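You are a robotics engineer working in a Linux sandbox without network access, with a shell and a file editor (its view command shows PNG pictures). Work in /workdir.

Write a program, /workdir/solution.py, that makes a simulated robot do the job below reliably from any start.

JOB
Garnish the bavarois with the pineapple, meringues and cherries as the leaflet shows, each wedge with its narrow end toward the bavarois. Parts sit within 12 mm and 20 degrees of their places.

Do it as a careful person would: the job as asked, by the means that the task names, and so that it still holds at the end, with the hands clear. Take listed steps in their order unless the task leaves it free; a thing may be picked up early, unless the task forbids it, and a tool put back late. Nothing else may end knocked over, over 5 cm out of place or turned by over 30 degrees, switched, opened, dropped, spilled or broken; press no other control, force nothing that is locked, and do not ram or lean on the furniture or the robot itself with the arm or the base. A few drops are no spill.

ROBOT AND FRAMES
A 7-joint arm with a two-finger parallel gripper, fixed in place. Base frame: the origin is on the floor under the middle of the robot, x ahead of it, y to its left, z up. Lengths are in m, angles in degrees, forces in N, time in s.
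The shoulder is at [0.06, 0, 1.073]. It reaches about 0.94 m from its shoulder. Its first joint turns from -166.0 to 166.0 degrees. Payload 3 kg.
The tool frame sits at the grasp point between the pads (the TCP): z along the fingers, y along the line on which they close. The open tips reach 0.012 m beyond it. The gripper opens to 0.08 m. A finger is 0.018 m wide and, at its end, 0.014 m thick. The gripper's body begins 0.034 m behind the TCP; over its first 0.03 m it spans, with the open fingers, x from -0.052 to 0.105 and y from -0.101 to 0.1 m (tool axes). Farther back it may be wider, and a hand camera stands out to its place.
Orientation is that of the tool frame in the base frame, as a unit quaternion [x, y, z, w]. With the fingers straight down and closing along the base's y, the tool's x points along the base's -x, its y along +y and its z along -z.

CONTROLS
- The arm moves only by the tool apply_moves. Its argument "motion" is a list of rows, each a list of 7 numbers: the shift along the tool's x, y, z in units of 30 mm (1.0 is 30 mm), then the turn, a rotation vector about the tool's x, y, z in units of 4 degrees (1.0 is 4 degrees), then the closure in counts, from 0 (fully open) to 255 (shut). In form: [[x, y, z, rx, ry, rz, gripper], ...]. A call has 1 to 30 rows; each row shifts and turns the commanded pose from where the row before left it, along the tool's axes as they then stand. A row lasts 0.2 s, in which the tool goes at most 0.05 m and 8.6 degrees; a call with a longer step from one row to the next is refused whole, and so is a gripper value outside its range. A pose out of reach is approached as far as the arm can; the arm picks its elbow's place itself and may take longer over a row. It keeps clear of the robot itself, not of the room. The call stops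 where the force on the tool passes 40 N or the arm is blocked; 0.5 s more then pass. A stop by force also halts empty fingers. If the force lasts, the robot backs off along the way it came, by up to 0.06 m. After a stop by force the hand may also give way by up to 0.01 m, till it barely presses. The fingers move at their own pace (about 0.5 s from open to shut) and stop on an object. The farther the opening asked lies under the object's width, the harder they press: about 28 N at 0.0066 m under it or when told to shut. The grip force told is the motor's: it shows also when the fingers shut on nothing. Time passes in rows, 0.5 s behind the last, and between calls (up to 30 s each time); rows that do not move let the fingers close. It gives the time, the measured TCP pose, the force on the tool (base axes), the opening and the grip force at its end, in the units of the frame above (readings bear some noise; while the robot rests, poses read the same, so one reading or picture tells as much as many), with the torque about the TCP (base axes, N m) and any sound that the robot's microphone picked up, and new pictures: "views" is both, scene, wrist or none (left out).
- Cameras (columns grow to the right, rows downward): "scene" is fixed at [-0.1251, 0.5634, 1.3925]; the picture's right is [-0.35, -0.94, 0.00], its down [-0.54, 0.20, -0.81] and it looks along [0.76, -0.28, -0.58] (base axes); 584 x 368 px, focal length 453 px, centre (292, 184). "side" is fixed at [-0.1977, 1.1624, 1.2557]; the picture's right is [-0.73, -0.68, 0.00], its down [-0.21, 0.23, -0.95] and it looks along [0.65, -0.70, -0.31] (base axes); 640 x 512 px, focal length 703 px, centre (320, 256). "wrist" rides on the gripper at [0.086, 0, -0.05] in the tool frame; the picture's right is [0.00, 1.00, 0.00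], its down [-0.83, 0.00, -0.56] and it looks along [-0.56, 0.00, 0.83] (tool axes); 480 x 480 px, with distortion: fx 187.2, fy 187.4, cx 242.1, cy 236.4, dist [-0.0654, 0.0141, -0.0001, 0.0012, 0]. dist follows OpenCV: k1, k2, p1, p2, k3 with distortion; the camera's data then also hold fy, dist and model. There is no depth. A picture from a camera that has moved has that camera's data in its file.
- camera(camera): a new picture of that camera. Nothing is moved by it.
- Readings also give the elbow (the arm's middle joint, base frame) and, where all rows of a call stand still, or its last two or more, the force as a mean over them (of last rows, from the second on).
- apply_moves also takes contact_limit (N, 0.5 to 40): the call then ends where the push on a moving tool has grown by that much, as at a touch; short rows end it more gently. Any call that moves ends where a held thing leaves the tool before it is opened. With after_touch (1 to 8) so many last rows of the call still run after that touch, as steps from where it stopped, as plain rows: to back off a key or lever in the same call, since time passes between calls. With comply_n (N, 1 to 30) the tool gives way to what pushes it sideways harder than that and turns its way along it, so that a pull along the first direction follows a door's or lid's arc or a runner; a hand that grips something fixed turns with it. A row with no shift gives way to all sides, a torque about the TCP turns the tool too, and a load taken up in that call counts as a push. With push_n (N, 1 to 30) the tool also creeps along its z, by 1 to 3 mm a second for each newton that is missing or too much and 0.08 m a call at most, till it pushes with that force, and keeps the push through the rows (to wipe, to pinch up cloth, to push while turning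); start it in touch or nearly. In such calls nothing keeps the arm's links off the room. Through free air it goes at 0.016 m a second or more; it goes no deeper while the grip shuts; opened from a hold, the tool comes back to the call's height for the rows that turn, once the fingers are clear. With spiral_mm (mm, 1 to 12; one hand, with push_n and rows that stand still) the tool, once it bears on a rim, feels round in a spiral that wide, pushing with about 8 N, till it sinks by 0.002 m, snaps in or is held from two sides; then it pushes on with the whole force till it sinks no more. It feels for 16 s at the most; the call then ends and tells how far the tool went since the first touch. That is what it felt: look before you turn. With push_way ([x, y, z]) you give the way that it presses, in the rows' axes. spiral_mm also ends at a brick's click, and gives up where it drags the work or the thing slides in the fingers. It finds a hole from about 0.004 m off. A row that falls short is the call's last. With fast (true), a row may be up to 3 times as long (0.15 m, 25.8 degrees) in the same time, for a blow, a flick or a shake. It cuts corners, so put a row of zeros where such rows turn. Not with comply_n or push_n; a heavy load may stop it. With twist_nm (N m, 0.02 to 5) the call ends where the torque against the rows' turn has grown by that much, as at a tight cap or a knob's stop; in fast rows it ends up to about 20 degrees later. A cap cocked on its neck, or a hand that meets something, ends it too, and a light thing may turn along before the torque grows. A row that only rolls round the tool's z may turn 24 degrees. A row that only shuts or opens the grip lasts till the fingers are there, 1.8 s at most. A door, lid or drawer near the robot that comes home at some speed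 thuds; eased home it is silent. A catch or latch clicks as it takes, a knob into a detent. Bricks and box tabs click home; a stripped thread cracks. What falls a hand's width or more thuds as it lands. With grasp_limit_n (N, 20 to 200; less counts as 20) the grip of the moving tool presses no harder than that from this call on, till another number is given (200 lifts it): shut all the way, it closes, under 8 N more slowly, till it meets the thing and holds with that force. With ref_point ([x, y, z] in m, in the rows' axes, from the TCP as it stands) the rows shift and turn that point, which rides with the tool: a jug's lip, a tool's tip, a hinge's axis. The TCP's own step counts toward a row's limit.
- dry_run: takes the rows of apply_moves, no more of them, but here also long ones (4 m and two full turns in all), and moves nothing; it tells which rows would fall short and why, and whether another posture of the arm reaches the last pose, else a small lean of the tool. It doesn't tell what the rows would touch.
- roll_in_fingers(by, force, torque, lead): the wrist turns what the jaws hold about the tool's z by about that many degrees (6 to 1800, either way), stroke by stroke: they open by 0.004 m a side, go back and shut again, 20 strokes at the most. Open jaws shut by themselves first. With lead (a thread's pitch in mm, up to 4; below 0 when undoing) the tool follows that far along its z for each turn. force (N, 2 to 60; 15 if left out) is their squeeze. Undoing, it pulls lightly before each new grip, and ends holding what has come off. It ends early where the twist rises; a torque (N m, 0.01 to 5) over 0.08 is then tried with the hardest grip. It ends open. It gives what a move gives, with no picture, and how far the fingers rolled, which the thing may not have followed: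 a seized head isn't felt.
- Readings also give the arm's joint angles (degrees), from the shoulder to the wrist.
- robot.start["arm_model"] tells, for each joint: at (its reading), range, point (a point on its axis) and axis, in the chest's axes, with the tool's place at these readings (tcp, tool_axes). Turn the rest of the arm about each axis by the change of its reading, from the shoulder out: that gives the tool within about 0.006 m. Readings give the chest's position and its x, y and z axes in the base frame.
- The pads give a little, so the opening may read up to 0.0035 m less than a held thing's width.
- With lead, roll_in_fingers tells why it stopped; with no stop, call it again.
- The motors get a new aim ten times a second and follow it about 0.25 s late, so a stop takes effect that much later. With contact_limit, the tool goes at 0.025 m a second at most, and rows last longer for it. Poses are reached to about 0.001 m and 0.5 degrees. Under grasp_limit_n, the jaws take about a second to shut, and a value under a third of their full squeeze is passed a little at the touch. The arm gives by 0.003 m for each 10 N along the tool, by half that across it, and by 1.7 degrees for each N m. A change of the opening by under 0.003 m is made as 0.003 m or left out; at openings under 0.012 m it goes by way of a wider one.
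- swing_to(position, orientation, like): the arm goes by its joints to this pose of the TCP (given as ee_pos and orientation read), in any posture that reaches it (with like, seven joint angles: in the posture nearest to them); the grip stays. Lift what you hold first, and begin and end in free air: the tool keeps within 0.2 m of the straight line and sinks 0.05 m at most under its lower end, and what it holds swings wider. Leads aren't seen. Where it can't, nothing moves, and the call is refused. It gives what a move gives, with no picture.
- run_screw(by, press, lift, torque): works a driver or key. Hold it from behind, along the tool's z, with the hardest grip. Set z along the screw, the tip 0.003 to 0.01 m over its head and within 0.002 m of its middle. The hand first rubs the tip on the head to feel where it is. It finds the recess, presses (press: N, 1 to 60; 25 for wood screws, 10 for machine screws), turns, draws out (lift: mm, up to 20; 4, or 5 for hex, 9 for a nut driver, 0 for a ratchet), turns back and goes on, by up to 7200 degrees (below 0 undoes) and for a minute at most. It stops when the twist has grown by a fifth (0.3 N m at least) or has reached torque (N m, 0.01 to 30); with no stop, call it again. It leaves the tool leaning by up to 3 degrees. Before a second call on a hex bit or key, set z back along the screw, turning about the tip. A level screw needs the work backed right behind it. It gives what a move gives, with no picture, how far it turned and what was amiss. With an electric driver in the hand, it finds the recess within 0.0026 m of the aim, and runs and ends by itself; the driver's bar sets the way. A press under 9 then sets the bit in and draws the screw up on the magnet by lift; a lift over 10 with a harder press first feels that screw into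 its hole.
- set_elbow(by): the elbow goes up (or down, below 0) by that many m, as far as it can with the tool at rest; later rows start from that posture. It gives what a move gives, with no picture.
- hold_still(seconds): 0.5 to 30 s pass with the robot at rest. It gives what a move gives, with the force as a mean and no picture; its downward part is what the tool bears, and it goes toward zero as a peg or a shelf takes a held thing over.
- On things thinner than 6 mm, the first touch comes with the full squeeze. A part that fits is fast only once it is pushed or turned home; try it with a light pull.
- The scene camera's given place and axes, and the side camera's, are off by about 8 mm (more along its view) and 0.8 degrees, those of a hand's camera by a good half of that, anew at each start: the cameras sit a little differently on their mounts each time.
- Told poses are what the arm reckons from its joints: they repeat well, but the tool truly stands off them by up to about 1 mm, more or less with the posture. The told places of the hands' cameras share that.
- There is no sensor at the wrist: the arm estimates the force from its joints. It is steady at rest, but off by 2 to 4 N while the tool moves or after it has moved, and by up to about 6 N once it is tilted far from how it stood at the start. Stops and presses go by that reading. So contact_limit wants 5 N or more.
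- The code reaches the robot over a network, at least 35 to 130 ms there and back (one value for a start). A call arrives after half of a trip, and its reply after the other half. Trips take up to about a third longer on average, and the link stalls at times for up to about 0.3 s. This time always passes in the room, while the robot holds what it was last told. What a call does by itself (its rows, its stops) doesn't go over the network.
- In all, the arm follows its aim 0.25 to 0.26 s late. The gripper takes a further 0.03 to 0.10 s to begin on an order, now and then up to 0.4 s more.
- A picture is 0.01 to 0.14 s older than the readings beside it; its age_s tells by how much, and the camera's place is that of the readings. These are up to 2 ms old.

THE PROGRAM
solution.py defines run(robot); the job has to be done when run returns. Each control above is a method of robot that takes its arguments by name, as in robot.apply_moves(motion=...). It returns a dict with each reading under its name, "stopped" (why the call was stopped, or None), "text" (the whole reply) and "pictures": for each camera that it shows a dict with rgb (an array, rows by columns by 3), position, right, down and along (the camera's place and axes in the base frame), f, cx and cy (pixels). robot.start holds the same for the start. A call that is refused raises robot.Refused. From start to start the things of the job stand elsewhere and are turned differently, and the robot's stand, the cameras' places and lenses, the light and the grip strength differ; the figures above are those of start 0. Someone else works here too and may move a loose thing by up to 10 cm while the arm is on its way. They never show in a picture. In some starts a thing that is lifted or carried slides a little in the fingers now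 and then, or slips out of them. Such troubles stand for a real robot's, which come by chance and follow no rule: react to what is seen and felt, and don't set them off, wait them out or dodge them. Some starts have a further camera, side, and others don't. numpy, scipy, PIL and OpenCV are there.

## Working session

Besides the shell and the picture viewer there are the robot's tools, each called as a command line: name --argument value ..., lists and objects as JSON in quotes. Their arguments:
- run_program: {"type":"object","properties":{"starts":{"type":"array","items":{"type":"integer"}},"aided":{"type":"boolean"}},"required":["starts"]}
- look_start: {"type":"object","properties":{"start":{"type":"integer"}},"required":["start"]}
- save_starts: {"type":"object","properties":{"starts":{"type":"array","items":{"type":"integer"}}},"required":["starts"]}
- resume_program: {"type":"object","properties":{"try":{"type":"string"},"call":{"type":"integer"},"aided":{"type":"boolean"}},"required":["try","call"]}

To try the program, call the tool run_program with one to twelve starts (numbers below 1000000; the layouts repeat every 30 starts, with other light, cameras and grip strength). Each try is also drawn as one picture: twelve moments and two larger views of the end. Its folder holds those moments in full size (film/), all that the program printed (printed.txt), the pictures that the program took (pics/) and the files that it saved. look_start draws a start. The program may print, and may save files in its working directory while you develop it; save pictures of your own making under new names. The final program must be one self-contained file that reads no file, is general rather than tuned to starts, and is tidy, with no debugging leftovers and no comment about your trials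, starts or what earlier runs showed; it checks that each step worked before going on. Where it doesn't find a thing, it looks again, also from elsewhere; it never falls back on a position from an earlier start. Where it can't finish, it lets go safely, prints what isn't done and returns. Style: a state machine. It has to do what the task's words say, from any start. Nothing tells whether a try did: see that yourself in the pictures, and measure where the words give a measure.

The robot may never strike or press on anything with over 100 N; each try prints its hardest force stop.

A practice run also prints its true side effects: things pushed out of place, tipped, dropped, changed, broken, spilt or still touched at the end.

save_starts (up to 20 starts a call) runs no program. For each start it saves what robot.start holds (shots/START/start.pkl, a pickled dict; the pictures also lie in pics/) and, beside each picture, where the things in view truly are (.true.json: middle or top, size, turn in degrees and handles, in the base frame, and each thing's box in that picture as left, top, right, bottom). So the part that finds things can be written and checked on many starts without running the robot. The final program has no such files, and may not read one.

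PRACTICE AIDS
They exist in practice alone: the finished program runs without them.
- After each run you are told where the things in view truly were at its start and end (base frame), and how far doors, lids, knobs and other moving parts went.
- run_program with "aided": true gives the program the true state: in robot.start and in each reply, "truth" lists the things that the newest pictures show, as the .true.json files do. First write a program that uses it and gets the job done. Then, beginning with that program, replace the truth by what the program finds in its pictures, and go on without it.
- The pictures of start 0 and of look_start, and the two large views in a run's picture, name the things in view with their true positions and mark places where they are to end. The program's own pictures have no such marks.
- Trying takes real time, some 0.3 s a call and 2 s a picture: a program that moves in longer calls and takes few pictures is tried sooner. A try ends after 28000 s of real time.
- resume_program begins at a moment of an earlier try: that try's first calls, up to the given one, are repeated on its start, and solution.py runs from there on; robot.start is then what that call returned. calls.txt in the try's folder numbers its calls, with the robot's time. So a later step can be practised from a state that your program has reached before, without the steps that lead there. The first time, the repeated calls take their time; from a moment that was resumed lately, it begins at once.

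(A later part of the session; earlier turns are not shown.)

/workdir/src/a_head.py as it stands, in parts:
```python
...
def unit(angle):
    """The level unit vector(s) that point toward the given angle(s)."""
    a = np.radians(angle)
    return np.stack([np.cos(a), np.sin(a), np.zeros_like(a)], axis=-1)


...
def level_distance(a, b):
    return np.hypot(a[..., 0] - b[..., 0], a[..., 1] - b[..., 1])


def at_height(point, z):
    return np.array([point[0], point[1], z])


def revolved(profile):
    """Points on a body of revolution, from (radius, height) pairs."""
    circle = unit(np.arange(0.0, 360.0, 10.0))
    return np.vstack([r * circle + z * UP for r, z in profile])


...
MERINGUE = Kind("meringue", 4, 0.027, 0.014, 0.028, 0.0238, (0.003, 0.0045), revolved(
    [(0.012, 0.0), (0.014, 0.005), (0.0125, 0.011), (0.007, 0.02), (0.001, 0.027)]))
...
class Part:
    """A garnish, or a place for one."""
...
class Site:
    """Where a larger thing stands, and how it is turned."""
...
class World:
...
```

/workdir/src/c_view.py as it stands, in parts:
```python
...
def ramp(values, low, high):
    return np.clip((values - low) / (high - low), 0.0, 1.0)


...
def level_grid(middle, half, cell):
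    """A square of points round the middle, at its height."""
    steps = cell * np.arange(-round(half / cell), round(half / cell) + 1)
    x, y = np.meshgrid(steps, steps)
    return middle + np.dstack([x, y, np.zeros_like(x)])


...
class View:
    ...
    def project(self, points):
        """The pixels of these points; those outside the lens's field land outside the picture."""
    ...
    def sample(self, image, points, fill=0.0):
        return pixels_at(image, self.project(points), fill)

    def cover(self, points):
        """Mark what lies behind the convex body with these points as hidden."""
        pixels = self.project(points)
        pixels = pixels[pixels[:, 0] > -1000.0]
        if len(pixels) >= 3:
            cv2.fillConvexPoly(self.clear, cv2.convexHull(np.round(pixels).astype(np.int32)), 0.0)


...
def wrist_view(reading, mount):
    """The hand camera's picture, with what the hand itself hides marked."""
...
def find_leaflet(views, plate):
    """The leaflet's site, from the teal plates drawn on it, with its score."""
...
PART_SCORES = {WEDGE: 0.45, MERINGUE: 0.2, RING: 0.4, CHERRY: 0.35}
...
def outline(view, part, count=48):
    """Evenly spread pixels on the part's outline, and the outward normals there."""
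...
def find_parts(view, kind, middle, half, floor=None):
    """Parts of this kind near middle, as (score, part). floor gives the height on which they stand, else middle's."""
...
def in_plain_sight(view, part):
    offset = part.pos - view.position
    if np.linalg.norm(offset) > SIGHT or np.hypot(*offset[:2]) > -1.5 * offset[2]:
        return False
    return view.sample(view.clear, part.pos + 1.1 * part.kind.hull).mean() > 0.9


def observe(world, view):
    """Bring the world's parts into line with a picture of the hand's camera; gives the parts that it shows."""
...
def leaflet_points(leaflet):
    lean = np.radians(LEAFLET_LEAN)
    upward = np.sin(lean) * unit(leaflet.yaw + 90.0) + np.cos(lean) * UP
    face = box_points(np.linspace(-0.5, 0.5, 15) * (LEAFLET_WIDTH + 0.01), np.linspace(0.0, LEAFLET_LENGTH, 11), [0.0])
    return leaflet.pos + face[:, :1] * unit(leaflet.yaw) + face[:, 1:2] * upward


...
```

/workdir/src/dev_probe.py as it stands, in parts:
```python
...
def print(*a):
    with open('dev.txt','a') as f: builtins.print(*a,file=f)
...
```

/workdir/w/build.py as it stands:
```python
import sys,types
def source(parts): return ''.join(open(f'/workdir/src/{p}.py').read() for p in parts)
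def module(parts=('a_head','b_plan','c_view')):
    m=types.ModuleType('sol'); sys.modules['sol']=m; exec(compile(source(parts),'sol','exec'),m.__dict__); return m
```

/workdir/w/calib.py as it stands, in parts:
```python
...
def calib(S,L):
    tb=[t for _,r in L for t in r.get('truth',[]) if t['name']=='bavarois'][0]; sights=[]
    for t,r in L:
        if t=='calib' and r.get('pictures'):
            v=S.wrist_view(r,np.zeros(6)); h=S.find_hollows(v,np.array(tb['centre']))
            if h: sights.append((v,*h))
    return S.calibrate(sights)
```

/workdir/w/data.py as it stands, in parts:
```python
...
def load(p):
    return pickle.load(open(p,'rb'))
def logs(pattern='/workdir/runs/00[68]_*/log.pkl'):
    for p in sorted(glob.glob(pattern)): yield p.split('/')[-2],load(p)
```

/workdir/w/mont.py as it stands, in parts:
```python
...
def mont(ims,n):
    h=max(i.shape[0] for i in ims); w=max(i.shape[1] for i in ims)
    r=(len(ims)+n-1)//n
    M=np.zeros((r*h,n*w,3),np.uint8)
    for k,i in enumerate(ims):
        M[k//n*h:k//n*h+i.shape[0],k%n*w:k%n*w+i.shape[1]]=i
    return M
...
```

```bash
cd /workdir && cat src/d_job.py && cat src/dev_wrap.py && cat w/mk.py
```

```text
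# --------------------------------------------------------------------------
# Driving the robot
# --------------------------------------------------------------------------

FIRM_GRIP, NO_GRIP_LIMIT = 20, 200
TOUCH = 8.0


class Hand:
    """Moves the tool through Poses, works the grip and takes the hand camera's pictures."""

    def __init__(self, robot):
        self.robot, self.reading = robot, robot.start
        self.closure, self.grip_limit = 0, FIRM_GRIP
        self.mount = np.zeros(6)
        self.aim_pos, self.aim_axes = self.measured()

    def measured(self):
        return np.array(self.reading["ee_pos"], float), Rotation.from_quat(self.reading["orientation"]).as_matrix()

    @property
    def pose(self):
        _, y, z = self.aim_axes.T
        heading = bearing(y) + 90.0
        return Pose(self.aim_pos, heading, np.degrees(np.arctan2(z @ unit(heading), -z[2])))

    @property
    def opening(self):
        return self.reading["opening"]

    def still_row(self):
        return [0.0] * 6 + [self.closure]

    def send(self, rows, **options):
        for start in range(0, len(rows), 30):
            self.reading = self.robot.apply_moves(motion=rows[start:start + 30], grasp_limit_n=self.grip_limit, **options)
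            if self.reading["stopped"]:
                self.aim_pos, self.aim_axes = self.measured()
                return False
        return True

    def move(self, way, step=0.035, **options):
        """Go through these poses; tells whether the last was reached."""
        rows, pos, axes = [], self.aim_pos, self.aim_axes
        for start, goal in zip([self.pose] + way, way):
            for pose in interpolate(start, goal, step, 7.0):
                turn = Rotation.from_matrix(axes.T @ pose.axes).as_rotvec(degrees=True)
                rows.append([*map(float, axes.T @ (pose.pos - pos) / 0.03), *map(float, turn / 4.0), self.closure])
                pos, axes = pose.pos, pose.axes
        if not self.send(rows + [self.still_row()], **options):
            return False
        true_pos, true_axes = self.measured()
        miss, skew = np.linalg.norm(true_pos - pos), np.degrees(Rotation.from_matrix(true_axes.T @ axes).magnitude())
        self.aim_pos, self.aim_axes = (true_pos, true_axes) if miss > 0.0015 or skew > 0.8 else (pos, axes)
        return miss < 0.004 and skew < 2.5

    def ask_opening(self, opening):
        """The fingers go to this opening during the next call."""
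        self.closure = int(round(255 * (1 - opening / MAX_OPENING)))

    def grip(self, opening):
        self.ask_opening(opening)
        return self.send([self.still_row()] * 2)

    def close_on(self, kind):
        """Firm parts are held with the limited force. A brittle one is pinched by the opening, which is truer without it."""
        self.grip_limit = NO_GRIP_LIMIT if kind.squeeze_to else FIRM_GRIP
        self.grip(kind.squeeze_to)

    def holds(self, kind):
        return kind.width - 0.009 < self.opening < kind.width + 0.005 and self.reading["grasp_force"] > 1.5

    def look(self):
        picture = self.robot.camera(camera="wrist")["pictures"]
        return wrist_view({**self.reading, "pictures": picture}, self.mount)


# --------------------------------------------------------------------------
# The job
# --------------------------------------------------------------------------

class State(Enum):
    FIND_PLATE = auto()
    MEASURE_PLATE = auto()
    FIND_TRAYS = auto()
    CHOOSE = auto()
    SEARCH = auto()
    APPROACH = auto()
    ALIGN = auto()
    GRASP = auto()
    CARRY = auto()
    PLACE = auto()
    INSPECT = auto()
    RECOVER = auto()
    FINISH = auto()
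    DONE = auto()


MAX_VISITS = {State.FIND_PLATE: 3, State.FIND_TRAYS: 3, State.SEARCH: 12, State.APPROACH: 60,
              State.GRASP: 30, State.RECOVER: 15, State.INSPECT: 60}
SAFE_Z = 1.08                   # over everything on the table
TRAY_VIEW, PLATE_VIEW = 0.20, 0.27      # camera heights


class Job:
    """Each state is a method of the same name that gives the next state."""

    def __init__(self, robot):
        self.robot, self.hand, self.world = robot, Hand(robot), World()
        self.visits = Counter()
        self.kind = None            # of the step in hand
        self.transfer = None
        self.last_seen = None       # where a part that went missing was last
        self.searched = False       # whether a search has failed since the last move of a part
        self.overview = None

    def run(self):
        state = State.FIND_PLATE
        while state is not State.DONE:
            self.visits[state] += 1
            if self.visits[state] > MAX_VISITS.get(state, np.inf):
                state = State.FINISH
            try:
                state = getattr(self, state.name.lower())()
            except self.robot.Refused as refusal:
                print(f"The robot refused a call: {refusal}")
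                state = State.DONE if state is State.FINISH else State.FINISH

    # ---- Moving and looking

    def travel(self, goal, opening, handled=None):
        return self.hand.move(route(self.world, self.hand.pose, goal, opening, handled))

    def look_from_afar(self, target, turn=0.0):
        self.hand.ask_opening(MAX_OPENING)
        goal = facing_back(at_height(target, SAFE_Z) - 0.16 * unit(bearing(target - SHOULDER)), turn)
        self.hand.move([self.hand.pose.at(max(SAFE_Z, self.hand.pose.pos[2])), goal])
        return self.hand.look()

    def look_down_at(self, target, height):
        """The picture from over this point, or None if the camera can't get there."""
        pose = vantage(self.world, self.hand.pose, at_height(target, TRAY_Z), height)
        if pose is None:
            return None
        self.travel(pose, self.hand.opening)
        return self.hand.look()

    def sight_part(self, slack, turn_slack):
        """Look, and give the part of the transfer as it lies now, if that is about where it was."""
        self.last_seen = self.transfer.part.pos
        shown = observe(self.world, self.hand.look())
        return next((part for part in shown if part.matches(self.transfer.part, slack, turn_slack)), None)

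    def aim_at(self, part):
        """Shift the grasp along with a better measure of its part; tells whether it is still free."""
        old, pick = self.transfer.part, self.transfer.pick
        turn = wrap(part.yaw - old.yaw) if part.kind is WEDGE else 0.0
        pick = Pose(pick.pos + part.pos - old.pos, pick.heading + turn, pick.lean)
        self.transfer = replace(self.transfer, part=part, pick=pick)
        return np.isfinite(grasp_cost(self.world, pick, part.kind, part))

    # ---- Getting to know the table

    def find_plate(self):
        seen = [find_plate(View(picture), SHOULDER, 0.95) for picture in self.robot.start["pictures"].values()]
        guesses = [middle for score, middle in sorted(seen, key=first, reverse=True) if score > PLATE_SCORE]
        for guess in guesses + [SHOULDER + 0.6 * unit(a) for a in (0.0, 45.0, 90.0, -45.0, -90.0)]:
            view = self.look_from_afar(guess)
            score, middle = find_plate(view, guess, 0.3)
            if score > PLATE_SCORE and level_distance(middle, guess) > 0.08:
                view = self.look_from_afar(middle)
                score, middle = find_plate(view, middle, 0.08)
            if score > PLATE_SCORE:
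                self.world.plate, self.overview = Site(middle), view
                self.locate_leaflet()
                return State.MEASURE_PLATE
        return State.FINISH

    def locate_leaflet(self):
        for turn in (0.0, 40.0, -40.0):
            view = self.look_from_afar(self.world.plate.pos, turn) if turn else self.overview
            score, site = find_leaflet([view], self.world.plate)
            if score > LEAFLET_SCORE:
                self.world.leaflet = site
                return

    def measure_plate(self):
        """See the hollows from all sides, which also tells how the hand's camera truly sits."""
        sightings = []
        for turn, z in ((-80.0, 0.90), (0.0, 0.93), (90.0, 0.88), (180.0, 0.91)):
            self.travel(facing_back(at_height(self.world.plate.pos, z), turn), MAX_OPENING)
            view = self.hand.look()
            hollows = find_hollows(view, self.world.plate.pos)
            if hollows:
                sightings.append((view, *hollows))
        if len(sightings) >= 3:
            mount, site, misfit = calibrate(sightings)
            if misfit < 1.0:
                self.hand.mount, self.world.plate = mount, site
                self.overview.mounted(mount)
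                return State.FIND_TRAYS
        return State.FIND_PLATE

    def find_trays(self):
        """Each tray is looked for where the overview shows most of its garnishes."""
        world = self.world
        for hint in tray_hints(world, self.overview):
            if len(world.trays) == 2 or any(level_distance(hint, tray.pos) < 0.16 for tray in world.trays):
                continue
            view = self.look_down_at(hint, TRAY_VIEW + 0.04)
            score, tray = find_tray(view, hint) if view else (0.0, None)
            if score > TRAY_SCORE:
                world.trays.append(tray)
                observe(world, self.look_down_at(tray.pos, TRAY_VIEW) or view)
        if len(world.trays) == 2:
            return State.CHOOSE
        self.overview = self.look_from_afar(world.plate.pos, 50.0 * (-1) ** self.visits[State.FIND_TRAYS])
        return State.FIND_TRAYS

    # ---- Garnishing

    def choose(self):
        self.kind = next((kind for kind in STEPS if self.world.open_places(kind)), None)
        if self.kind is None:
            return State.FINISH
        if self.world.missing(self.kind) > 0 and not self.searched:
            return State.SEARCH
        self.transfer = plan_transfer(self.world, self.kind)
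        return State.APPROACH if self.transfer else State.FINISH

    def search(self):
        """Look for a missing part: where it was last, on the plate and the trays, then all round."""
        world = self.world
        middle = world.plate.pos
        near = [] if self.last_seen is None else [(self.last_seen, TRAY_VIEW), (self.last_seen, 0.15)]
        trays = [(tray.pos, TRAY_VIEW) for tray in world.trays]
        sides = [(middle + 0.12 * unit(a), 0.17) for a in world.plate.yaw + np.arange(22.5, 360.0, 90.0)]
        table = [(middle + r * unit(a), PLATE_VIEW) for r in (0.25, 0.45) for a in np.arange(0.0, 360.0, 45.0)]
        for target, height in near + trays + sides + table:
            view = self.look_down_at(target, height) if level_distance(target, SHOULDER) > 0.25 else None
            if view:
                observe(world, view)
            if world.missing(self.kind) <= 0:
                return State.CHOOSE
        self.searched = True
        return State.CHOOSE

    def approach(self):
        opening = open_width(self.kind)
        self.hand.ask_opening(opening)
        if not self.travel(self.transfer.pick.raised(HOVER), opening):
            return State.RECOVER
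        part = self.sight_part(0.006, 10.0)
        if part is None or part not in self.world.loose_parts(self.kind) or not self.aim_at(part):
            return State.CHOOSE
        return State.ALIGN

    def align(self):
        """From just over the part, check that it still lies where the last look showed it."""
        if not self.hand.move([self.transfer.pick.raised(self.kind.height + 0.004)], 0.015):
            return State.RECOVER
        before = self.transfer.part
        part = self.sight_part(0.004, 6.0)
        if part is not None:
            part.pos = (part.pos + before.pos) / 2
            if self.aim_at(part):
                return State.GRASP
        self.hand.move([self.hand.pose.raised(0.03)], 0.015)
        return State.CHOOSE

    def grasp(self):
        hand, pick = self.hand, self.transfer.pick
        if not hand.move([pick], 0.004, contact_limit=TOUCH):
            return State.RECOVER
        hand.close_on(self.kind)
        if not hand.holds(self.kind):
            return State.RECOVER
        self.world.parts.remove(self.transfer.part)
        self.searched = False
        lifted = hand.move([pick.raised(0.025)], 0.012)
        return State.CARRY if lifted and hand.holds(self.kind) else State.RECOVER

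    def carry(self):
        arrived = self.travel(self.transfer.put.raised(0.025), self.kind.width)
        return State.PLACE if arrived and self.hand.holds(self.kind) else State.RECOVER

    def place(self):
        hand, put = self.hand, self.transfer.put
        hand.look()
        hand.move([put.raised(0.001)], 0.003, contact_limit=TOUCH)
        hand.grip(open_width(self.kind))
        self.last_seen = self.transfer.place.pos
        self.world.parts.append(replace(self.transfer.place))
        hand.move([hand.pose.raised(0.04)], 0.015)
        return State.INSPECT

    def inspect(self):
        """From over the plate, check where it stands and where every part on it lies."""
        world = self.world
        view = self.look_down_at(world.plate.pos, PLATE_VIEW)
        score, middle = find_plate(view, world.plate.pos, 0.15)
        if score > PLATE_SCORE and level_distance(middle, world.plate.pos) > 0.009:
            hollows = find_hollows(view, middle)
            world.plate = hollows[0] if hollows else Site(middle, world.plate.yaw)
            return State.INSPECT
        observe(world, view)
        if level_distance(self.last_seen, world.plate.pos) > PLATE_RADIUS:
            observe(world, self.look_down_at(self.last_seen, TRAY_VIEW) or view)
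        return State.CHOOSE

    def recover(self):
        """After a stop, a failed grip or a slip: set down what is still held, rise and look again."""
        self.let_go()
        self.last_seen = self.hand.pose.pos
        view = self.look_down_at(self.last_seen, TRAY_VIEW)
        if view:
            observe(self.world, view)
        return State.CHOOSE

    def let_go(self):
        hand = self.hand
        if self.transfer and hand.holds(self.kind):
            pick = self.transfer.pick
            if level_distance(hand.pose.pos, pick.pos) > 0.005:
                self.travel(pick.raised(0.025), self.kind.width)
            hand.move([pick.raised(0.001)], 0.003, contact_limit=TOUCH)
        hand.grip(open_width(self.kind) if self.kind else MAX_OPENING)
        hand.move([hand.pose.raised(0.04)], 0.015)

    def finish(self):
        """Leave the hand empty and clear of everything, and say what isn't done."""
        if self.world.plate is None:
            print("Not done: the bavarois was not found.")
            return State.DONE
        if self.kind and self.hand.holds(self.kind):
            self.let_go()
        if self.hand.pose.pos[2] < TOP_Z + 0.1:
            self.travel(facing_back(at_height(self.world.plate.pos, TOP_Z + 0.15)), self.hand.opening)
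        undone = [f"{len(places)} of {kind.count} ({kind.name})" for kind in STEPS
                  if (places := self.world.open_places(kind))]
        print("Not done; still to be placed: " + ", ".join(undone) + "." if undone else "The bavarois is garnished.")
        return State.DONE


def run(robot):
    Job(robot).run()


import pickle, builtins, traceback
_NAMES={'pineapple wedge':WEDGE,'meringue':MERINGUE,'pineapple ring':RING,'cocktail cherry':CHERRY}
_TAG={'find_plate':'overview','measure_plate':'calib','find_trays':'tray','approach':'hover','align':'near','inspect':'check','place':'carry'}
def _p(*a):
    with open('dev.txt','a') as f: builtins.print(*a,file=f)
class _Proxy:
    def __init__(s,robot): s._r=robot; s.start=robot.start; s.Refused=robot.Refused; s.log=[('start',robot.start)]; s.tag=''; s.truth=robot.start.get('truth',[]); s.last=robot.start
    def __getattr__(s,name):
        def call(**kw):
            r=getattr(s._r,name)(**kw)
            if name=='camera': r={**{k:v for k,v in s.last.items()},**{k:v for k,v in r.items() if v is not None}}
            else: s.last=r
            s.truth=r.get('truth',s.truth); s.log.append((s.tag,r))
            odd=[l for l in r['text'].split('\n') if l.split(':')[0] not in s.start and not l.startswith(('joints allow','mean force'))]
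            if name!='camera' and (r.get('stopped') or odd): _p('   !',s.tag,r.get('clock'),r.get('ee_pos'),r.get('ft_force'),r.get('opening'),r.get('grasp_force'),odd)
            return r
        return call
def run(robot):
    px=_Proxy(robot); job=Job(px)
    def near(kind,pos):
        c=[t for t in px.truth if _NAMES.get(t['name']) is kind]
        return min(c,key=lambda t:np.linalg.norm(np.array(t['centre'])-pos),default=None)
    def err(part):
        t=near(part.kind,part.pos)
        if t is None: return '-'
        return '%s%s%s'%((1000*(t['centre']-part.pos)[:2]).round(1),' y%.0f'%wrap(t['yaw']-part.yaw) if part.kind is WEDGE else '',' tilt%d'%t['tilt'] if t['tilt']>4 else '')
    def wrapf(name,f):
        def g():
            px.tag=_TAG.get(name,name); n0=len(px.log); nxt=f(); t=job.transfer; x=''; h=job.hand
            if name=='choose' and nxt is State.APPROACH: x='%s %s -> %s cost %.2f lean %d h %.1f turn %d %d'%(t.part.kind.name,t.part.pos.round(3),t.place.pos.round(3),t.cost,t.pick.lean,1000*(t.pick.pos[2]-t.part.pos[2]),t.pick.turn,t.put.turn)
            if name in('approach','align'): x='err '+err(t.part)
            if name in('grasp','carry'):
                th=near(job.kind,h.measured()[0])
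                x='open %.1f/%.1f'%(1000*h.opening,h.reading['grasp_force'])+(' rel %s tilt %d'%((h.measured()[1].T@(th['centre']-h.measured()[0])*1000).round(1),th['tilt']) if th else '')
            if name=='inspect': x='placed '+err(t.place)
            if name=='measure_plate': x='mount %s %s'%((1000*h.mount[:3]).round(1),h.mount[3:].round(2))
            if name in('find_trays','search','inspect','recover','approach','align'): x+=' n '+''.join(str(k.count-job.world.missing(k)) for k in STEPS)
            _p('%5.0f %4d %-8s> %-8s %s'%(h.reading['clock'],n0,name[:8],nxt.name[:8].lower(),x)); return nxt
        return g
    for st in State:
        if hasattr(job,st.name.lower()): setattr(job,st.name.lower(),wrapf(st.name.lower(),getattr(job,st.name.lower())))
    try: job.run()
    finally: pickle.dump(px.log,open('log.pkl','wb'))
import sys; sys.path.insert(0,'/workdir/w')
from build import source
P=['a_head','b_plan','c_view','d_job']+([] if 'final' in sys.argv else ['dev_wrap'])
s=source(P); compile(s,'solution.py','exec'); open('/workdir/solution.py','w').write(s); print(len(s.split('\n')),'lines')
```

```bash
cd /workdir && ls w runs && cat w/t_parts.py && cat w/build.py && cat w/data.py && cat w/t_ref.py
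```

```text
runs:
003_start25
004_start25
005_start25
006_start25
007_start25
008_start15
008_start20
008_start22
008_start4
009_start22
010_start22
011_start22
012_start15
012_start22
012_start4
013_start4
014_start15
014_start20
014_start4

w:
a.png
b.png
build.py
calib.py
col.py
data.py
geo.py
lay.py
layouts.pkl
leaf.py
leaf2.py
leaf4.pkl
leaf5.pkl
leaf6.pkl
lib.py
m.py
mk.py
mkaided.py
mkprobe.py
mont.py
mounts.pkl
plantest.py
scene0.png
scene1.png
scene2.png
shape.py
side.png
t_big.py
t_calib.py
t_parts.py
t_ref.py
t_shape.py
tr.py
tr2.py
z.py
import sys,time; sys.path.insert(0,'/workdir/w')
from data import *; from build import *; from calib import calib; from mont import mont
import cv2,collections
from multiprocessing import Pool
import os
S=module(); exec(os.environ.get('X',''),S.__dict__); cv2.setNumThreads(1)
N={'pineapple wedge':S.WEDGE,'meringue':S.MERINGUE,'pineapple ring':S.RING,'cocktail cherry':S.CHERRY}
def one(path):
    L=load(path); name=path.split('/')[-2]; mount,site,e=calib(S,L); rec=[]; seen=set()
    for i,(t,r) in enumerate(L):
        if not r.get('pictures') or t not in('tray','hover','near','away','check'): continue
        key=tuple(np.round(r['ee_pos'],2))+(t,)
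        if key in seen: continue
        seen.add(key)
        v=S.wrist_view(r,mount); hand=v.clear.copy(); ee=np.array(r['ee_pos']); T=[th for th in r['truth'] if th['name'] in N]
        if not T: continue
        if t in('hover','away','near'):
            th=min(T,key=lambda th:np.linalg.norm(np.array(th['centre'])-ee))
            if S.level_distance(np.array(th['centre']),ee)>0.02: continue
            T=[th]
        for th in T:
            k=N[th['name']]; c=S.at_height(th['centre'],th['foot_top_z'][0])
            if t=='tray' and S.level_distance(c,ee)>0.16: continue
            if t=='check' and S.level_distance(c,site.pos)>0.12: continue
            v.clear=hand.copy()
            if c[2]<0.79: v.cover(site.pos+S.revolved([(0.079,0.748),(0.062,0.818)]))
            F=sorted(S.find_parts(v,k,c+[0.004,-0.003,0],0.03),key=lambda f:-f[0])
            sc,p=F[0] if F else (0,S.Part(k,c+1))
            err=1000*(p.pos-c)[:2]; dy=S.wrap(p.yaw-th['yaw']) if k is S.WEDGE else 0
            u,w=np.clip(v.project(c+0.01*S.UP).astype(int),40,440); im=cv2.resize(v.picture['rgb'][w-40:w+40,u-40:u+40],None,fx=2,fy=2,interpolation=cv2.INTER_CUBIC)
            if F:
                for q in S.outline(v,p)[0]: cv2.circle(im,tuple(np.round((q-[u-40,w-40]+0.5)*2-0.5).astype(int)),0,(0,0,255))
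            cv2.putText(im,'%s %s %.2f'%(name[-2:],t[:2],sc),(2,10),0,0.4,(255,0,0)); cv2.putText(im,'%.1f %d'%(np.linalg.norm(err),dy),(2,156),0,0.4,(255,0,0))
            rec.append((k.name,t,sc,np.linalg.norm(err),dy,im))
    return rec
if __name__=='__main__':
    paths=sorted(glob.glob(sys.argv[1] if len(sys.argv)>1 else '/workdir/runs/00[68]_*/log.pkl'))
    R=sum(Pool(2).map(one,paths),[]); G=collections.defaultdict(list)
    for r in R: G[r[:2]].append(r[2:5])
    for k in sorted(G):
        a=np.array(G[k]); ok=a[a[:,0]>0]
        print('%-9s %-6s n %3d miss %2d score min %.2f med %.2f  err med %.1f p90 %.1f max %.1f  yaw med %.1f max %.1f'%(*k,len(a),len(a)-len(ok),ok[:,0].min(),np.median(ok[:,0]),np.median(ok[:,1]),np.percentile(ok[:,1],90),ok[:,1].max(),np.median(abs(ok[:,2])),abs(ok[:,2]).max()))
    tags=sys.argv[2].split(',') if len(sys.argv)>2 else ('tray','hover','near','away')
    bad=sorted([r for r in R if r[1] in tags],key=lambda r:-(r[3]+abs(r[4])/4))[:24]
    cv2.imwrite('/tmp/m.png',mont([r[5] for r in bad],8)[...,::-1])
import sys,types
def source(parts): return ''.join(open(f'/workdir/src/{p}.py').read() for p in parts)
def module(parts=('a_head','b_plan','c_view')):
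    m=types.ModuleType('sol'); sys.modules['sol']=m; exec(compile(source(parts),'sol','exec'),m.__dict__); return m
import pickle,glob,numpy as np
def load(p):
    return pickle.load(open(p,'rb'))
def logs(pattern='/workdir/runs/00[68]_*/log.pkl'):
    for p in sorted(glob.glob(pattern)): yield p.split('/')[-2],load(p)
# reference mount from cherries and the ring against the truth
import sys,time; sys.path.insert(0,'/workdir/w')
from data import *; from build import *; from calib import calib
from scipy.optimize import least_squares
S=module(); out={}
try: out=load('/workdir/w/mounts.pkl')
except Exception: pass
for name,L in logs(*sys.argv[1:]):
    mount,site,e=calib(S,L); obs=[]
    for t,r in L[1:]:
        if not r.get('pictures') or t not in('tray','hover','calib','down'): continue
        v=S.wrist_view(r,mount); im=None
        for th in r['truth']:
            if th['name']!='cocktail cherry' or th['foot_top_z'][0]>0.75: continue
            c=np.array(th['centre']); 
            if np.linalg.norm(c-v.position)>0.26 or np.linalg.norm(v.project(c)-240)>170: continue
            if im is None: im=S.likeness(v,S.CHERRY)*v.clear
            sc,p=S.fit_part(v,im,S.Part(S.CHERRY,S.at_height(c,0.744)))
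            if sc>0.7: obs.append((v,S.at_height(c,0.753),v.project(p.pos+0.009*S.UP)))
    f=lambda m:np.concatenate([v.mounted(m).project(c)-px for v,c,px in obs]+[m[3:]/1.0])
    fit=least_squares(f,mount,loss='soft_l1',x_scale=[.001]*3+[.3]*3); out[name]=fit.x
    print(name,len(obs),(1000*fit.x[:3]).round(1),fit.x[3:].round(2),'res %.2f'%np.median(abs(fit.fun)),'| hollows',(1000*mount[:3]).round(1),mount[3:].round(2))
pickle.dump(out,open('/workdir/w/mounts.pkl','wb'))
```

```bash
cd /workdir && cat > w/t_fp.py <<'EOF'
# all detections of a kind in views, true / false scores
import sys,time; sys.path.insert(0,'/workdir/w')
from data import *; from build import *; from calib import calib; from mont import mont
import cv2,collections,os
from multiprocessing import Pool
S=module(); exec(os.environ.get('X',''),S.__dict__); cv2.setNumThreads(1)
N={'pineapple wedge':S.WEDGE,'meringue':S.MERINGUE,'pineapple ring':S.RING,'cocktail cherry':S.CHERRY}
def world_of(L,site):
    T=L[0][1]['truth']; W=S.World(plate=site)
    v=next(r for t,r in L if t=='overview' and r.get('pictures'))
    return W,v
def one(path):
    L=load(path); name=path.split('/')[-2]; mount,site,e=calib(S,L); rec=[]; seen=set()
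    W=S.World(plate=site); ov=next(r for t,r in L if t=='overview' and r.get('pictures'))
    W.leaflet=S.find_leaflet([S.wrist_view(ov,mount)],site)[1]
    tr={}
    for t,r in L:
        for th in r.get('truth',[]):
            if 'tray' in th['name']: tr.setdefault(tuple(np.round(th['centre'][:2],1)),th)
    W.trays=[S.Site(S.at_height(th['centre'],S.TRAY_Z),th['yaw']) for th in tr.values()]
    for i,(t,r) in enumerate(L):
        if not r.get('pictures') or t not in TAGS: continue
        key=tuple(np.round(r['ee_pos'],2))+(t,)
        if key in seen: continue
        seen.add(key)
        v=S.wrist_view(r,mount); W.parts=[]; log=[]
        fp=S.find_parts
        def spy(*a,**k):
            f=fp(*a,**k); log.extend(f); return f
        S.find_parts=spy; shown=S.observe(W,v); S.find_parts=fp
        T=[(N[th['name']],S.at_height(th['centre'],th['foot_top_z'][0]),th) for th in r['truth'] if th['name'] in N]
        def crop(c,p,txt):
            u,w=np.clip(v.project(c+0.01*S.UP).astype(int),40,440); im=cv2.resize(v.picture['rgb'][w-40:w+40,u-40:u+40],None,fx=1.5,fy=1.5,interpolation=cv2.INTER_CUBIC)
            if p:
                for q in S.outline(v,p)[0][::2]: cv2.circle(im,tuple(np.round((q-[u-40,w-40]+0.5)*1.5-0.5).astype(int)),0,(0,0,255))
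            cv2.putText(im,txt,(2,10),0,0.36,(255,0,0)); return im
        for p in shown:
            sc=next(s for s,q in log if q is p)
            d=min([np.linalg.norm(c-p.pos) for k,c,th in T if k is p.kind],default=1)
            rec.append((p.kind.name,'true' if d<0.009 else 'false',sc,crop(p.pos,p,'%s %s%d %s %.2f'%(name[-2:],t[:2],i,p.kind.name[0],sc))))
        for k,c,th in T:
            q=S.Part(k,c,th['yaw'])
            if (c[2]<0.79 and S.in_plain_sight(v,q)) and not any(p.kind is k and np.linalg.norm(p.pos-c)<0.009 for p in shown):
                rec.append((k.name,'miss',0,crop(c,None,'%s %s%d %s miss'%(name[-2:],t[:2],i,k.name[0]))))
    return rec
TAGS=(sys.argv[2] if len(sys.argv)>2 else 'tray,hover,check').split(',')
if __name__=='__main__':
    paths=sorted(glob.glob(sys.argv[1] if len(sys.argv)>1 else '/workdir/runs/00[68]_*/log.pkl'))
    R=sum(Pool(2).map(one,paths),[]); G=collections.defaultdict(list)
    for r in R: G[r[:2]].append(r[2])
    for k in sorted(G): print('%-9s %-6s n %3d'%(*k,len(G[k])),np.percentile(G[k],[0,5,25,50,75,95,100]).round(2))
    F=sorted([r for r in R if r[1]=='false'],key=lambda r:-r[2])[:20]; M=[r for r in R if r[1]=='miss']; M=M[::max(1,len(M)//20)][:20]
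    if F+M: cv2.imwrite('/tmp/m.png',mont([r[3] for r in F+M],10)[...,::-1])
EOF
time python3 w/t_fp.py
```

```text
cherry    true   n  87 [0.75 0.87 0.92 0.94 0.96 0.97 0.98]
meringue  false  n 180 [0.2  0.21 0.23 0.27 0.32 0.44 0.53]
meringue  miss   n   5 [0. 0. 0. 0. 0. 0. 0.]
meringue  true   n  59 [0.24 0.31 0.37 0.45 0.5  0.66 0.77]
ring      false  n   1 [0.48 0.48 0.48 0.48 0.48 0.48 0.48]
ring      miss   n   1 [0. 0. 0. 0. 0. 0. 0.]
ring      true   n  21 [0.45 0.45 0.58 0.63 0.73 0.89 0.9 ]
wedge     miss   n   1 [0. 0. 0. 0. 0. 0. 0.]
wedge     true   n  64 [0.54 0.6  0.71 0.8  0.88 0.93 0.95]
real	0m38.453s
user	1m4.288s
sys	0m3.776s
```

View /tmp/m.png

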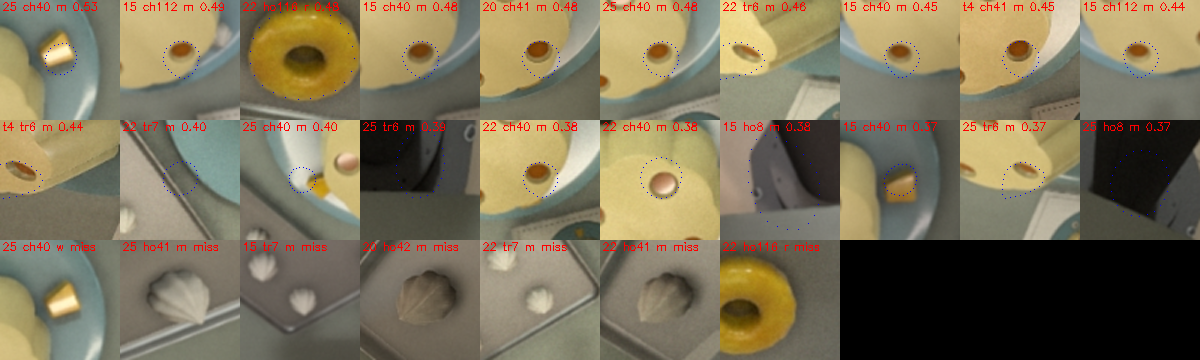

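```bash
cd /workdir && cat > w/t_unwrap.py <<'EOF'
import sys; sys.path.insert(0,'/workdir/w')
from data import *; from build import *; from mont import mont
import cv2
S=module(); M=load('/workdir/w/mounts.pkl'); ims=[]
for name,L in logs():
    n=0; got=set()
    for t,r in L[1:]:
        if not r.get('pictures') or t not in('tray','hover','near','check'): continue
        v=S.wrist_view(r,M[name])
        for th in r['truth']:
            if th['name']!='meringue' or t in got: continue
            c=S.at_height(th['centre'],th['foot_top_z'][0]); p=S.Part(S.MERINGUE,c)
            if not S.in_plain_sight(v,p) or (t in('hover','near') and S.level_distance(c,np.array(r['ee_pos']))>0.02): continue
            if t=='check' and c[2]<0.746: continue
            got.add(t)
            px=v.project(c+S.MERINGUE.hull); m=(px.min(0)+px.max(0))/2; h=0.7*(px.max(0)-px.min(0)).max()
            A=np.array([[h/70,0,m[0]-h],[0,h/70,m[1]-h]]); im=cv2.warpAffine(v.picture['rgb'],A,(140,140),flags=cv2.INTER_CUBIC|cv2.WARP_INVERSE_MAP)
            im=np.clip(im*(230/np.percentile(im,99)),0,255).astype(np.uint8)
            cv2.putText(im,'%s %s y%d'%(name[-2:],t[:2],th['yaw']),(2,10),0,0.4,(255,0,0)); ims.append(im)
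cv2.imwrite('/tmp/m.png',mont(ims,8)[...,::-1]); print(len(ims))
EOF
python3 w/t_unwrap.py
```

```text
15
```

View /tmp/m.png

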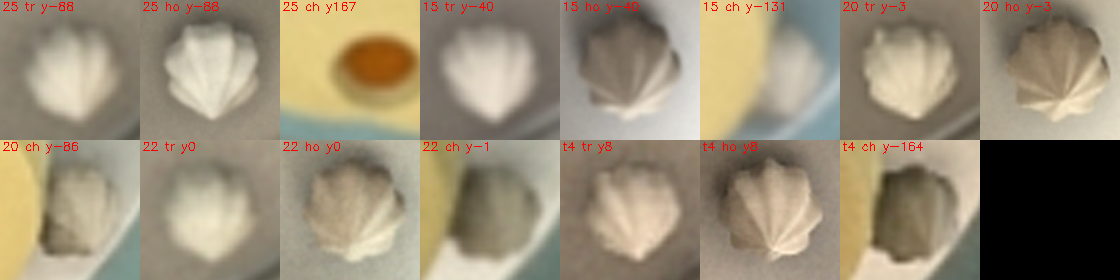

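```bash
cd /workdir && cat > w/t_cand.py <<'EOF'
# collect meringue candidates (true / false) with their pictures
import sys,time; sys.path.insert(0,'/workdir/w')
from data import *; from build import *; from calib import calib
import cv2,os,pickle
from multiprocessing import Pool
S=module(); cv2.setNumThreads(1); S.PART_SCORES[S.MERINGUE]=0.1
def one(path):
    L=load(path); name=path.split('/')[-2]; mount,site,e=calib(S,L); rec=[]; seen=set()
    W=S.World(plate=site); ov=next(r for t,r in L if t=='overview' and r.get('pictures'))
    W.leaflet=S.find_leaflet([S.wrist_view(ov,mount)],site)[1]
    tr={}
    for t,r in L:
        for th in r.get('truth',[]):
            if 'tray' in th['name']: tr.setdefault(tuple(np.round(th['centre'][:2],1)),th)
    W.trays=[S.Site(S.at_height(th['centre'],S.TRAY_Z),th['yaw']) for th in tr.values()]
    for i,(t,r) in enumerate(L):
        if not r.get('pictures') or t not in ('tray','hover','near','away','check','calib','search'): continue
        key=tuple(np.round(r['ee_pos'],2))+(t,)
        if key in seen: continue
        seen.add(key)
        v=S.wrist_view(r,mount); v.cover(S.leaflet_points(W.leaflet)); v.cover(site.pos+S.revolved([(0.079,0.748),(0.062,0.818)]))
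        below=S.at_height(v.position,S.TRAY_Z); reach=np.sqrt(max(S.SIGHT**2-(v.position[2]-S.TRAY_Z)**2,0))
        T=[S.at_height(th['centre'],th['foot_top_z'][0]) for th in r['truth'] if th['name']=='meringue']
        C=[]
        for sc,p in S.find_parts(v,S.MERINGUE,below,reach,W.floor_under):
            if not S.in_plain_sight(v,p): continue
            d=min([np.linalg.norm(c-p.pos) for c in T],default=1)
            if d<0.006 or d>0.02: C.append((sc,p.pos,d<0.006))
        rec.append((name,t,i,{k:r[k] for k in('pictures','ee_pos','orientation','opening')},mount,C))
    return rec
if __name__=='__main__':
    paths=sorted(glob.glob(sys.argv[1] if len(sys.argv)>1 else '/workdir/runs/00[68]_*/log.pkl'))
    R=sum(Pool(2).map(one,paths),[]); pickle.dump(R,open('/tmp/cand.pkl','wb'))
    print(len(R),sum(c[2] for r in R for c in r[5]),sum(not c[2] for r in R for c in r[5]))
EOF
time python3 w/t_cand.py
cat > w/t_feat.py <<'EOF'
import sys; sys.path.insert(0,'/workdir/w')
from data import *; from build import *; from mont import mont
import cv2
S=module(); R=load('/tmp/cand.pkl')
prof=[(0.0128,0.008),(0.0115,0.011),(0.0098,0.014),(0.008,0.017),(0.006,0.02)]
A=np.arange(0,360,5.625)
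def feats(v,pos):
    P=pos+np.array([r*S.unit(A)+z*S.UP for r,z in prof]); n=0.85*S.unit(A)+0.52*S.UP
    d=v.position-P; d/=np.linalg.norm(d,axis=-1,keepdims=True); w=S.ramp((d*n).sum(-1),0.3,0.5)
    l,rd,bl=(v.sample(c,P) for c in(v.light,v.red,v.blue))
    m=lambda x:(x*w).sum()/w.sum()
    cs=np.hypot(np.sqrt(m((rd-m(rd))**2)),np.sqrt(m((bl-m(bl))**2)))
    hp=l-(np.roll(l,4,1)+np.roll(l,-4,1))/2
    amp=np.sqrt(m(hp**2)); e8=2*abs(m(hp*np.exp(8j*np.radians(A))))
    coh=np.sqrt(m((((hp*w).sum(0)/(w.sum(0)+1e-6)))**2+0*hp))/amp
    return [cs,m(rd),m(bl),m(l),amp,e8,e8/amp,coh,np.sqrt(m((l-m(l))**2))]
X=[];Y=[];I=[]
for name,t,i,r,mount,C in R:
    v=S.wrist_view(r,mount)
    for sc,pos,ok in C: X.append([sc]+feats(v,pos)); Y.append(ok); I.append((name,t,i))
X=np.array(X);Y=np.array(Y); pickle.dump((X,Y,I),open('/tmp/feat.pkl','wb'))
for j,nm in enumerate('score cstd red blue light amp e8 e8/amp coh lstd'.split()):
    print('%-7s T'%nm,np.percentile(X[Y,j],[0,2,10,50,90,98,100]).round(3),' F',np.percentile(X[~Y,j],[0,10,50,90,98,100]).round(3))
EOF
python3 w/t_feat.py
```

```text
149 77 1051
score   T [0.278 0.302 0.351 0.471 0.606 0.676 0.772]  F [0.103 0.153 0.217 0.301 0.356 0.53 ]
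cstd    T [0.007 0.009 0.011 0.021 0.06  0.107 0.117]  F [0.006 0.013 0.031 0.078 0.43  0.718]
red     T [-0.033 -0.     0.039  0.074  0.12   0.145  0.149]  F [-0.1   -0.024  0.031  0.086  0.156  0.41 ]
blue    T [-0.297 -0.259 -0.21  -0.148 -0.093 -0.079 -0.078]  F [-0.747 -0.194 -0.137 -0.08  -0.06   0.008]
light   T [4.349 4.378 4.503 4.86  5.062 5.205 5.218]  F [3.084 4.318 4.586 4.831 5.034 5.26 ]
amp     T [0.033 0.038 0.05  0.101 0.138 0.167 0.175]  F [0.005 0.039 0.082 0.172 0.249 0.408]
e8      T [0.01  0.02  0.029 0.061 0.107 0.151 0.182]  F [0.    0.003 0.014 0.054 0.101 0.17 ]
e8/amp  T [0.088 0.23  0.434 0.701 0.894 1.052 1.096]  F [0.007 0.066 0.189 0.388 0.534 0.775]
coh     T [0.484 0.566 0.656 0.765 0.85  0.901 0.909]  F [0.069 0.257 0.453 0.777 0.891 0.969]
lstd    T [0.094 0.095 0.111 0.173 0.287 0.361 0.376]  F [0.01  0.086 0.169 0.278 0.484 0.741]
real	0m27.947s
user	0m46.458s
sys	0m3.916s
```

```bash
cd /workdir && cat > /tmp/q.py <<'EOF'
import pickle,numpy as np
X,Y,I=pickle.load(open('/tmp/feat.pkl','rb'))
sc,cs,rd,bl,li,amp,e8,r8,coh,ls=X.T
ramp=lambda v,a,b:np.clip((v-a)/(b-a),0,1)
for nm,f in dict(a=sc*r8,b=sc*r8*coh,c=sc*r8*(1-ramp(cs,0.08,0.16)),d=sc*np.sqrt(r8)*coh*(1-ramp(cs,0.08,0.16))*ramp(amp,0.015,0.035),e=sc*sc*r8*coh*(1-ramp(cs,0.08,0.16))*ramp(amp,0.015,0.035)).items():
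    print(nm,np.sort(f[Y])[:8].round(3),np.median(f[Y]).round(3),np.sort(f[~Y])[::-1][:8].round(3))
print([ (I[i],X[i].round(2).tolist()) for i in np.where(Y)[0][np.argsort(f[Y])[:5]]])
EOF
python3 /tmp/q.py
```

```text
a [0.036 0.118 0.133 0.157 0.157 0.165 0.171 0.173] 0.295 [0.218 0.197 0.196 0.194 0.191 0.18  0.17  0.159]
b [0.024 0.057 0.093 0.108 0.114 0.12  0.125 0.128] 0.227 [0.196 0.18  0.143 0.143 0.14  0.134 0.129 0.127]
c [0.025 0.118 0.133 0.157 0.157 0.165 0.171 0.173] 0.29 [0.218 0.197 0.196 0.194 0.191 0.17  0.159 0.159]
d [0.055 0.12  0.142 0.158 0.173 0.177 0.177 0.186] 0.278 [0.223 0.206 0.186 0.183 0.179 0.174 0.17  0.164]
e [0.007 0.03  0.04  0.042 0.043 0.047 0.049 0.051] 0.1 [0.055 0.047 0.047 0.046 0.046 0.038 0.036 0.036]
[(('006_start25', 'away', 64), [0.4, 0.1, -0.03, -0.12, 4.46, 0.11, 0.01, 0.09, 0.67, 0.35]), (('008_start20', 'away', 139), [0.52, 0.06, 0.06, -0.19, 4.88, 0.12, 0.03, 0.23, 0.48, 0.26]), (('008_start15', 'hover', 41), [0.31, 0.01, 0.1, -0.13, 4.46, 0.11, 0.06, 0.53, 0.78, 0.26]), (('008_start22', 'hover', 41), [0.39, 0.02, 0.08, -0.2, 4.81, 0.1, 0.05, 0.46, 0.59, 0.13]), (('008_start15', 'hover', 41), [0.32, 0.01, 0.1, -0.13, 4.67, 0.1, 0.06, 0.62, 0.69, 0.12])]
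```

```bash
cd /workdir && cat > /tmp/q.py <<'EOF'
import sys; sys.path.insert(0,'/workdir/w')
from data import *; from build import *; from mont import mont
import cv2
S=module(); R=load('/tmp/cand.pkl')
X,Y,I=pickle.load(open('/tmp/feat.pkl','rb'))
sc,cs,rd,bl,li,amp,e8,r8,coh,ls=X.T
ramp=lambda v,a,b:np.clip((v-a)/(b-a),0,1)
f=sc*r8*(1-ramp(cs,0.08,0.16))
flat=[(r,mount,c) for name,t,i,r,mount,C in R for c in C]
ims=[]
for j in list(np.where(~Y)[0][np.argsort(-f[~Y])[:20]])+list(np.where(Y)[0][np.argsort(f[Y])[:10]]):
    r,mount,(s,pos,ok)=flat[j]; v=S.wrist_view(r,mount)
    px=v.project(pos+S.MERINGUE.hull); m=(px.min(0)+px.max(0))/2; h=1.0*(px.max(0)-px.min(0)).max()
    A=np.array([[h/60,0,m[0]-h],[0,h/60,m[1]-h]]); im=cv2.warpAffine(v.picture['rgb'],A,(120,120),flags=cv2.INTER_CUBIC|cv2.WARP_INVERSE_MAP)
    for q in S.outline(v,S.Part(S.MERINGUE,pos))[0][::2]: cv2.circle(im,tuple(np.round((q-m+h)*60/h).astype(int)),0,(0,0,255))
    cv2.putText(im,'%s %s %.2f'%(I[j][0][-2:],I[j][1][:2],f[j]),(2,10),0,0.4,(255,0,0)); ims.append(im)
cv2.imwrite('/tmp/m.png',mont(ims,10)[...,::-1])
EOF
python3 /tmp/q.py
```

```text
(no output)
```

View /tmp/m.png

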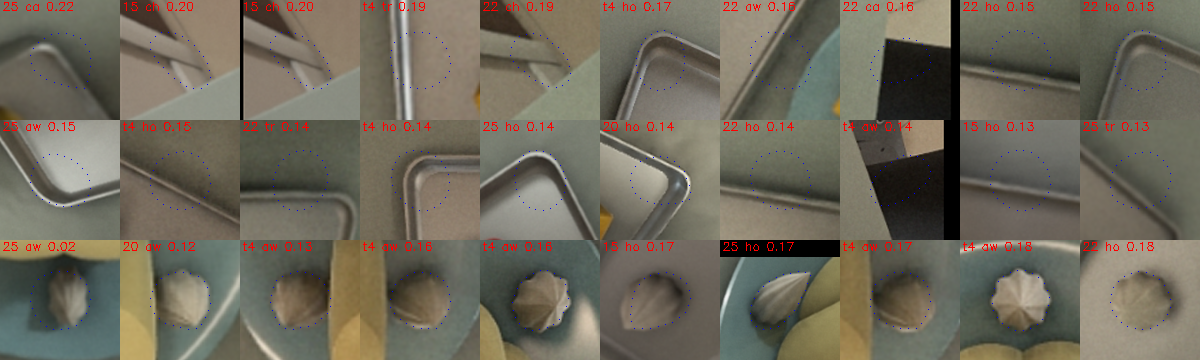

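```bash
cd /workdir && cat > /tmp/q.py <<'EOF'
import sys; sys.path.insert(0,'/workdir/w')
from data import *; from build import *; from mont import mont
import cv2
S=module(); R=load('/tmp/cand.pkl')
A=np.arange(0,360,5.625)
def feats(v,pos,prof,k,shift=0):
    best=0
    for s in (S.level_grid(np.zeros(3),shift,shift/2).reshape(-1,3) if shift else [np.zeros(3)]):
        P=pos+s+np.array([r*S.unit(A)+z*S.UP for r,z in prof]); n=0.85*S.unit(A)+0.52*S.UP
        d=v.position-P; d/=np.linalg.norm(d,axis=-1,keepdims=True); w=S.ramp((d*n).sum(-1),0.2,0.4)
        l=v.sample(v.light,P)
        hp=np.tanh((l-(np.roll(l,4,1)+np.roll(l,-4,1))/2)/k)
        best=max(best,abs((hp*w*np.exp(8j*np.radians(A))).sum())/w.sum())
    return best
P1=[(0.0128,0.008),(0.0115,0.011),(0.0098,0.014),(0.008,0.017),(0.006,0.02)]
P2=[(0.0115,0.008),(0.0105,0.011),(0.009,0.014),(0.007,0.017)]
P3=[(0.011,0.006),(0.0105,0.009),(0.0095,0.012),(0.008,0.015),(0.006,0.018)]
V=[(S.wrist_view(r,mount),C) for name,t,i,r,mount,C in R]
Y=np.array([c[2] for v,C in V for c in C]); sc=np.array([c[0] for v,C in V for c in C])
for nm,prof,k,sh in (('P1',P1,0.03,0),('P2',P2,0.03,0),('P3',P3,0.03,0),('P3',P3,0.015,0),('P3',P3,0.06,0),('P3s',P3,0.03,0.002)):
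    f=np.array([feats(v,c[1],prof,k,sh) for v,C in V for c in C])
    for g in (f,f*sc): print(nm,k,np.sort(g[Y])[:6].round(3),np.median(g[Y]).round(3),np.sort(g[~Y])[::-1][:6].round(3))
EOF
python3 /tmp/q.py
```

```text
P1 0.03 [0.019 0.048 0.059 0.06  0.085 0.102] 0.25 [0.261 0.249 0.236 0.235 0.232 0.218]
P1 0.03 [0.008 0.019 0.032 0.034 0.043 0.044] 0.114 [0.072 0.072 0.071 0.07  0.064 0.061]
P2 0.03 [0.02  0.03  0.032 0.053 0.059 0.06 ] 0.242 [0.267 0.257 0.255 0.255 0.253 0.253]
P2 0.03 [0.009 0.015 0.016 0.024 0.027 0.028] 0.118 [0.09  0.087 0.083 0.069 0.069 0.068]
P3 0.03 [0.021 0.031 0.035 0.041 0.06  0.062] 0.201 [0.27  0.263 0.263 0.236 0.233 0.224]
P3 0.03 [0.007 0.012 0.018 0.019 0.022 0.026] 0.095 [0.116 0.09  0.079 0.073 0.066 0.063]
P3 0.015 [0.013 0.021 0.033 0.049 0.054 0.055] 0.221 [0.303 0.281 0.271 0.251 0.236 0.235]
P3 0.015 [0.004 0.008 0.016 0.023 0.024 0.024] 0.101 [0.13  0.096 0.084 0.073 0.069 0.067]
P3 0.06 [0.027 0.032 0.038 0.04  0.046 0.056] 0.161 [0.238 0.225 0.221 0.209 0.206 0.203]
P3 0.06 [0.01  0.013 0.015 0.018 0.019 0.02 ] 0.076 [0.09  0.077 0.069 0.067 0.064 0.055]
P3s 0.03 [0.131 0.143 0.144 0.171 0.184 0.189] 0.328 [0.313 0.283 0.28  0.277 0.275 0.267]
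P3s 0.03 [0.045 0.05  0.051 0.069 0.076 0.077] 0.156 [0.134 0.097 0.091 0.086 0.08  0.078]
```

```bash
cd /workdir && cat > /tmp/q.py <<'EOF'
import sys; sys.path.insert(0,'/workdir/w')
from data import *; from build import *; from mont import mont
import cv2,collections
S=module(); M=load('/workdir/w/mounts.pkl'); C=[]
for name,L in logs():
    for t,r in L[1:]:
        if not r.get('pictures'): continue
        v=S.wrist_view(r,M[name])
        for th in r['truth']:
            if th['name']!='meringue' or abs(th['foot_top_z'][0]-0.744)>0.001: continue
            c=S.at_height(th['centre'],0.744); p=S.Part(S.MERINGUE,c); o=v.position-c-[0,0,.01]
            if v.sample(v.clear,c+S.MERINGUE.hull).mean()<0.9: continue
            C.append((np.linalg.norm(o),np.degrees(np.arctan2(np.hypot(*o[:2]),o[2])),v,c,th,name,t))
print(C[0][4]); ims=[]
for lo,hi in((0,15),(15,30),(30,40),(40,50),(50,60),(60,70),(70,90)):
    for d,a,v,c,th,name,t in sorted([x for x in C if lo<=x[1]<hi],key=lambda x:x[0])[:1]:
        px=v.project(c+S.MERINGUE.hull); m=(px.min(0)+px.max(0))/2; h=0.62*(px.max(0)-px.min(0)).max()
        A=np.array([[h/140,0,m[0]-h],[0,h/140,m[1]-h]]); im=cv2.warpAffine(v.picture['rgb'],A,(280,280),flags=cv2.INTER_CUBIC|cv2.WARP_INVERSE_MAP)
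        im=np.clip(im*(230/np.percentile(im,99)),0,255).astype(np.uint8)
        for r_,z in((0.014,0.005),(0,0.027)):
            for q in v.project(c+r_*S.unit(th['yaw']+45.*np.arange(8))+z*S.UP): cv2.circle(im,tuple(np.round((q-m+h)*140/h).astype(int)),1,(0,0,255))
        cv2.putText(im,'%s %s d%.0f a%d'%(name[-2:],t[:4],d*1000,a),(2,10),0,0.4,(255,0,0)); ims.append(im)
cv2.imwrite('/tmp/m.png',mont(ims,4)[...,::-1])
EOF
python3 /tmp/q.py
```

```text
{'name': 'meringue', 'centre': [0.552, -0.499, 0.757], 'size': [0.028, 0.027, 0.027], 'yaw': -88.0, 'tilt': 0, 'foot_top_z': [0.744, 0.771]}
```

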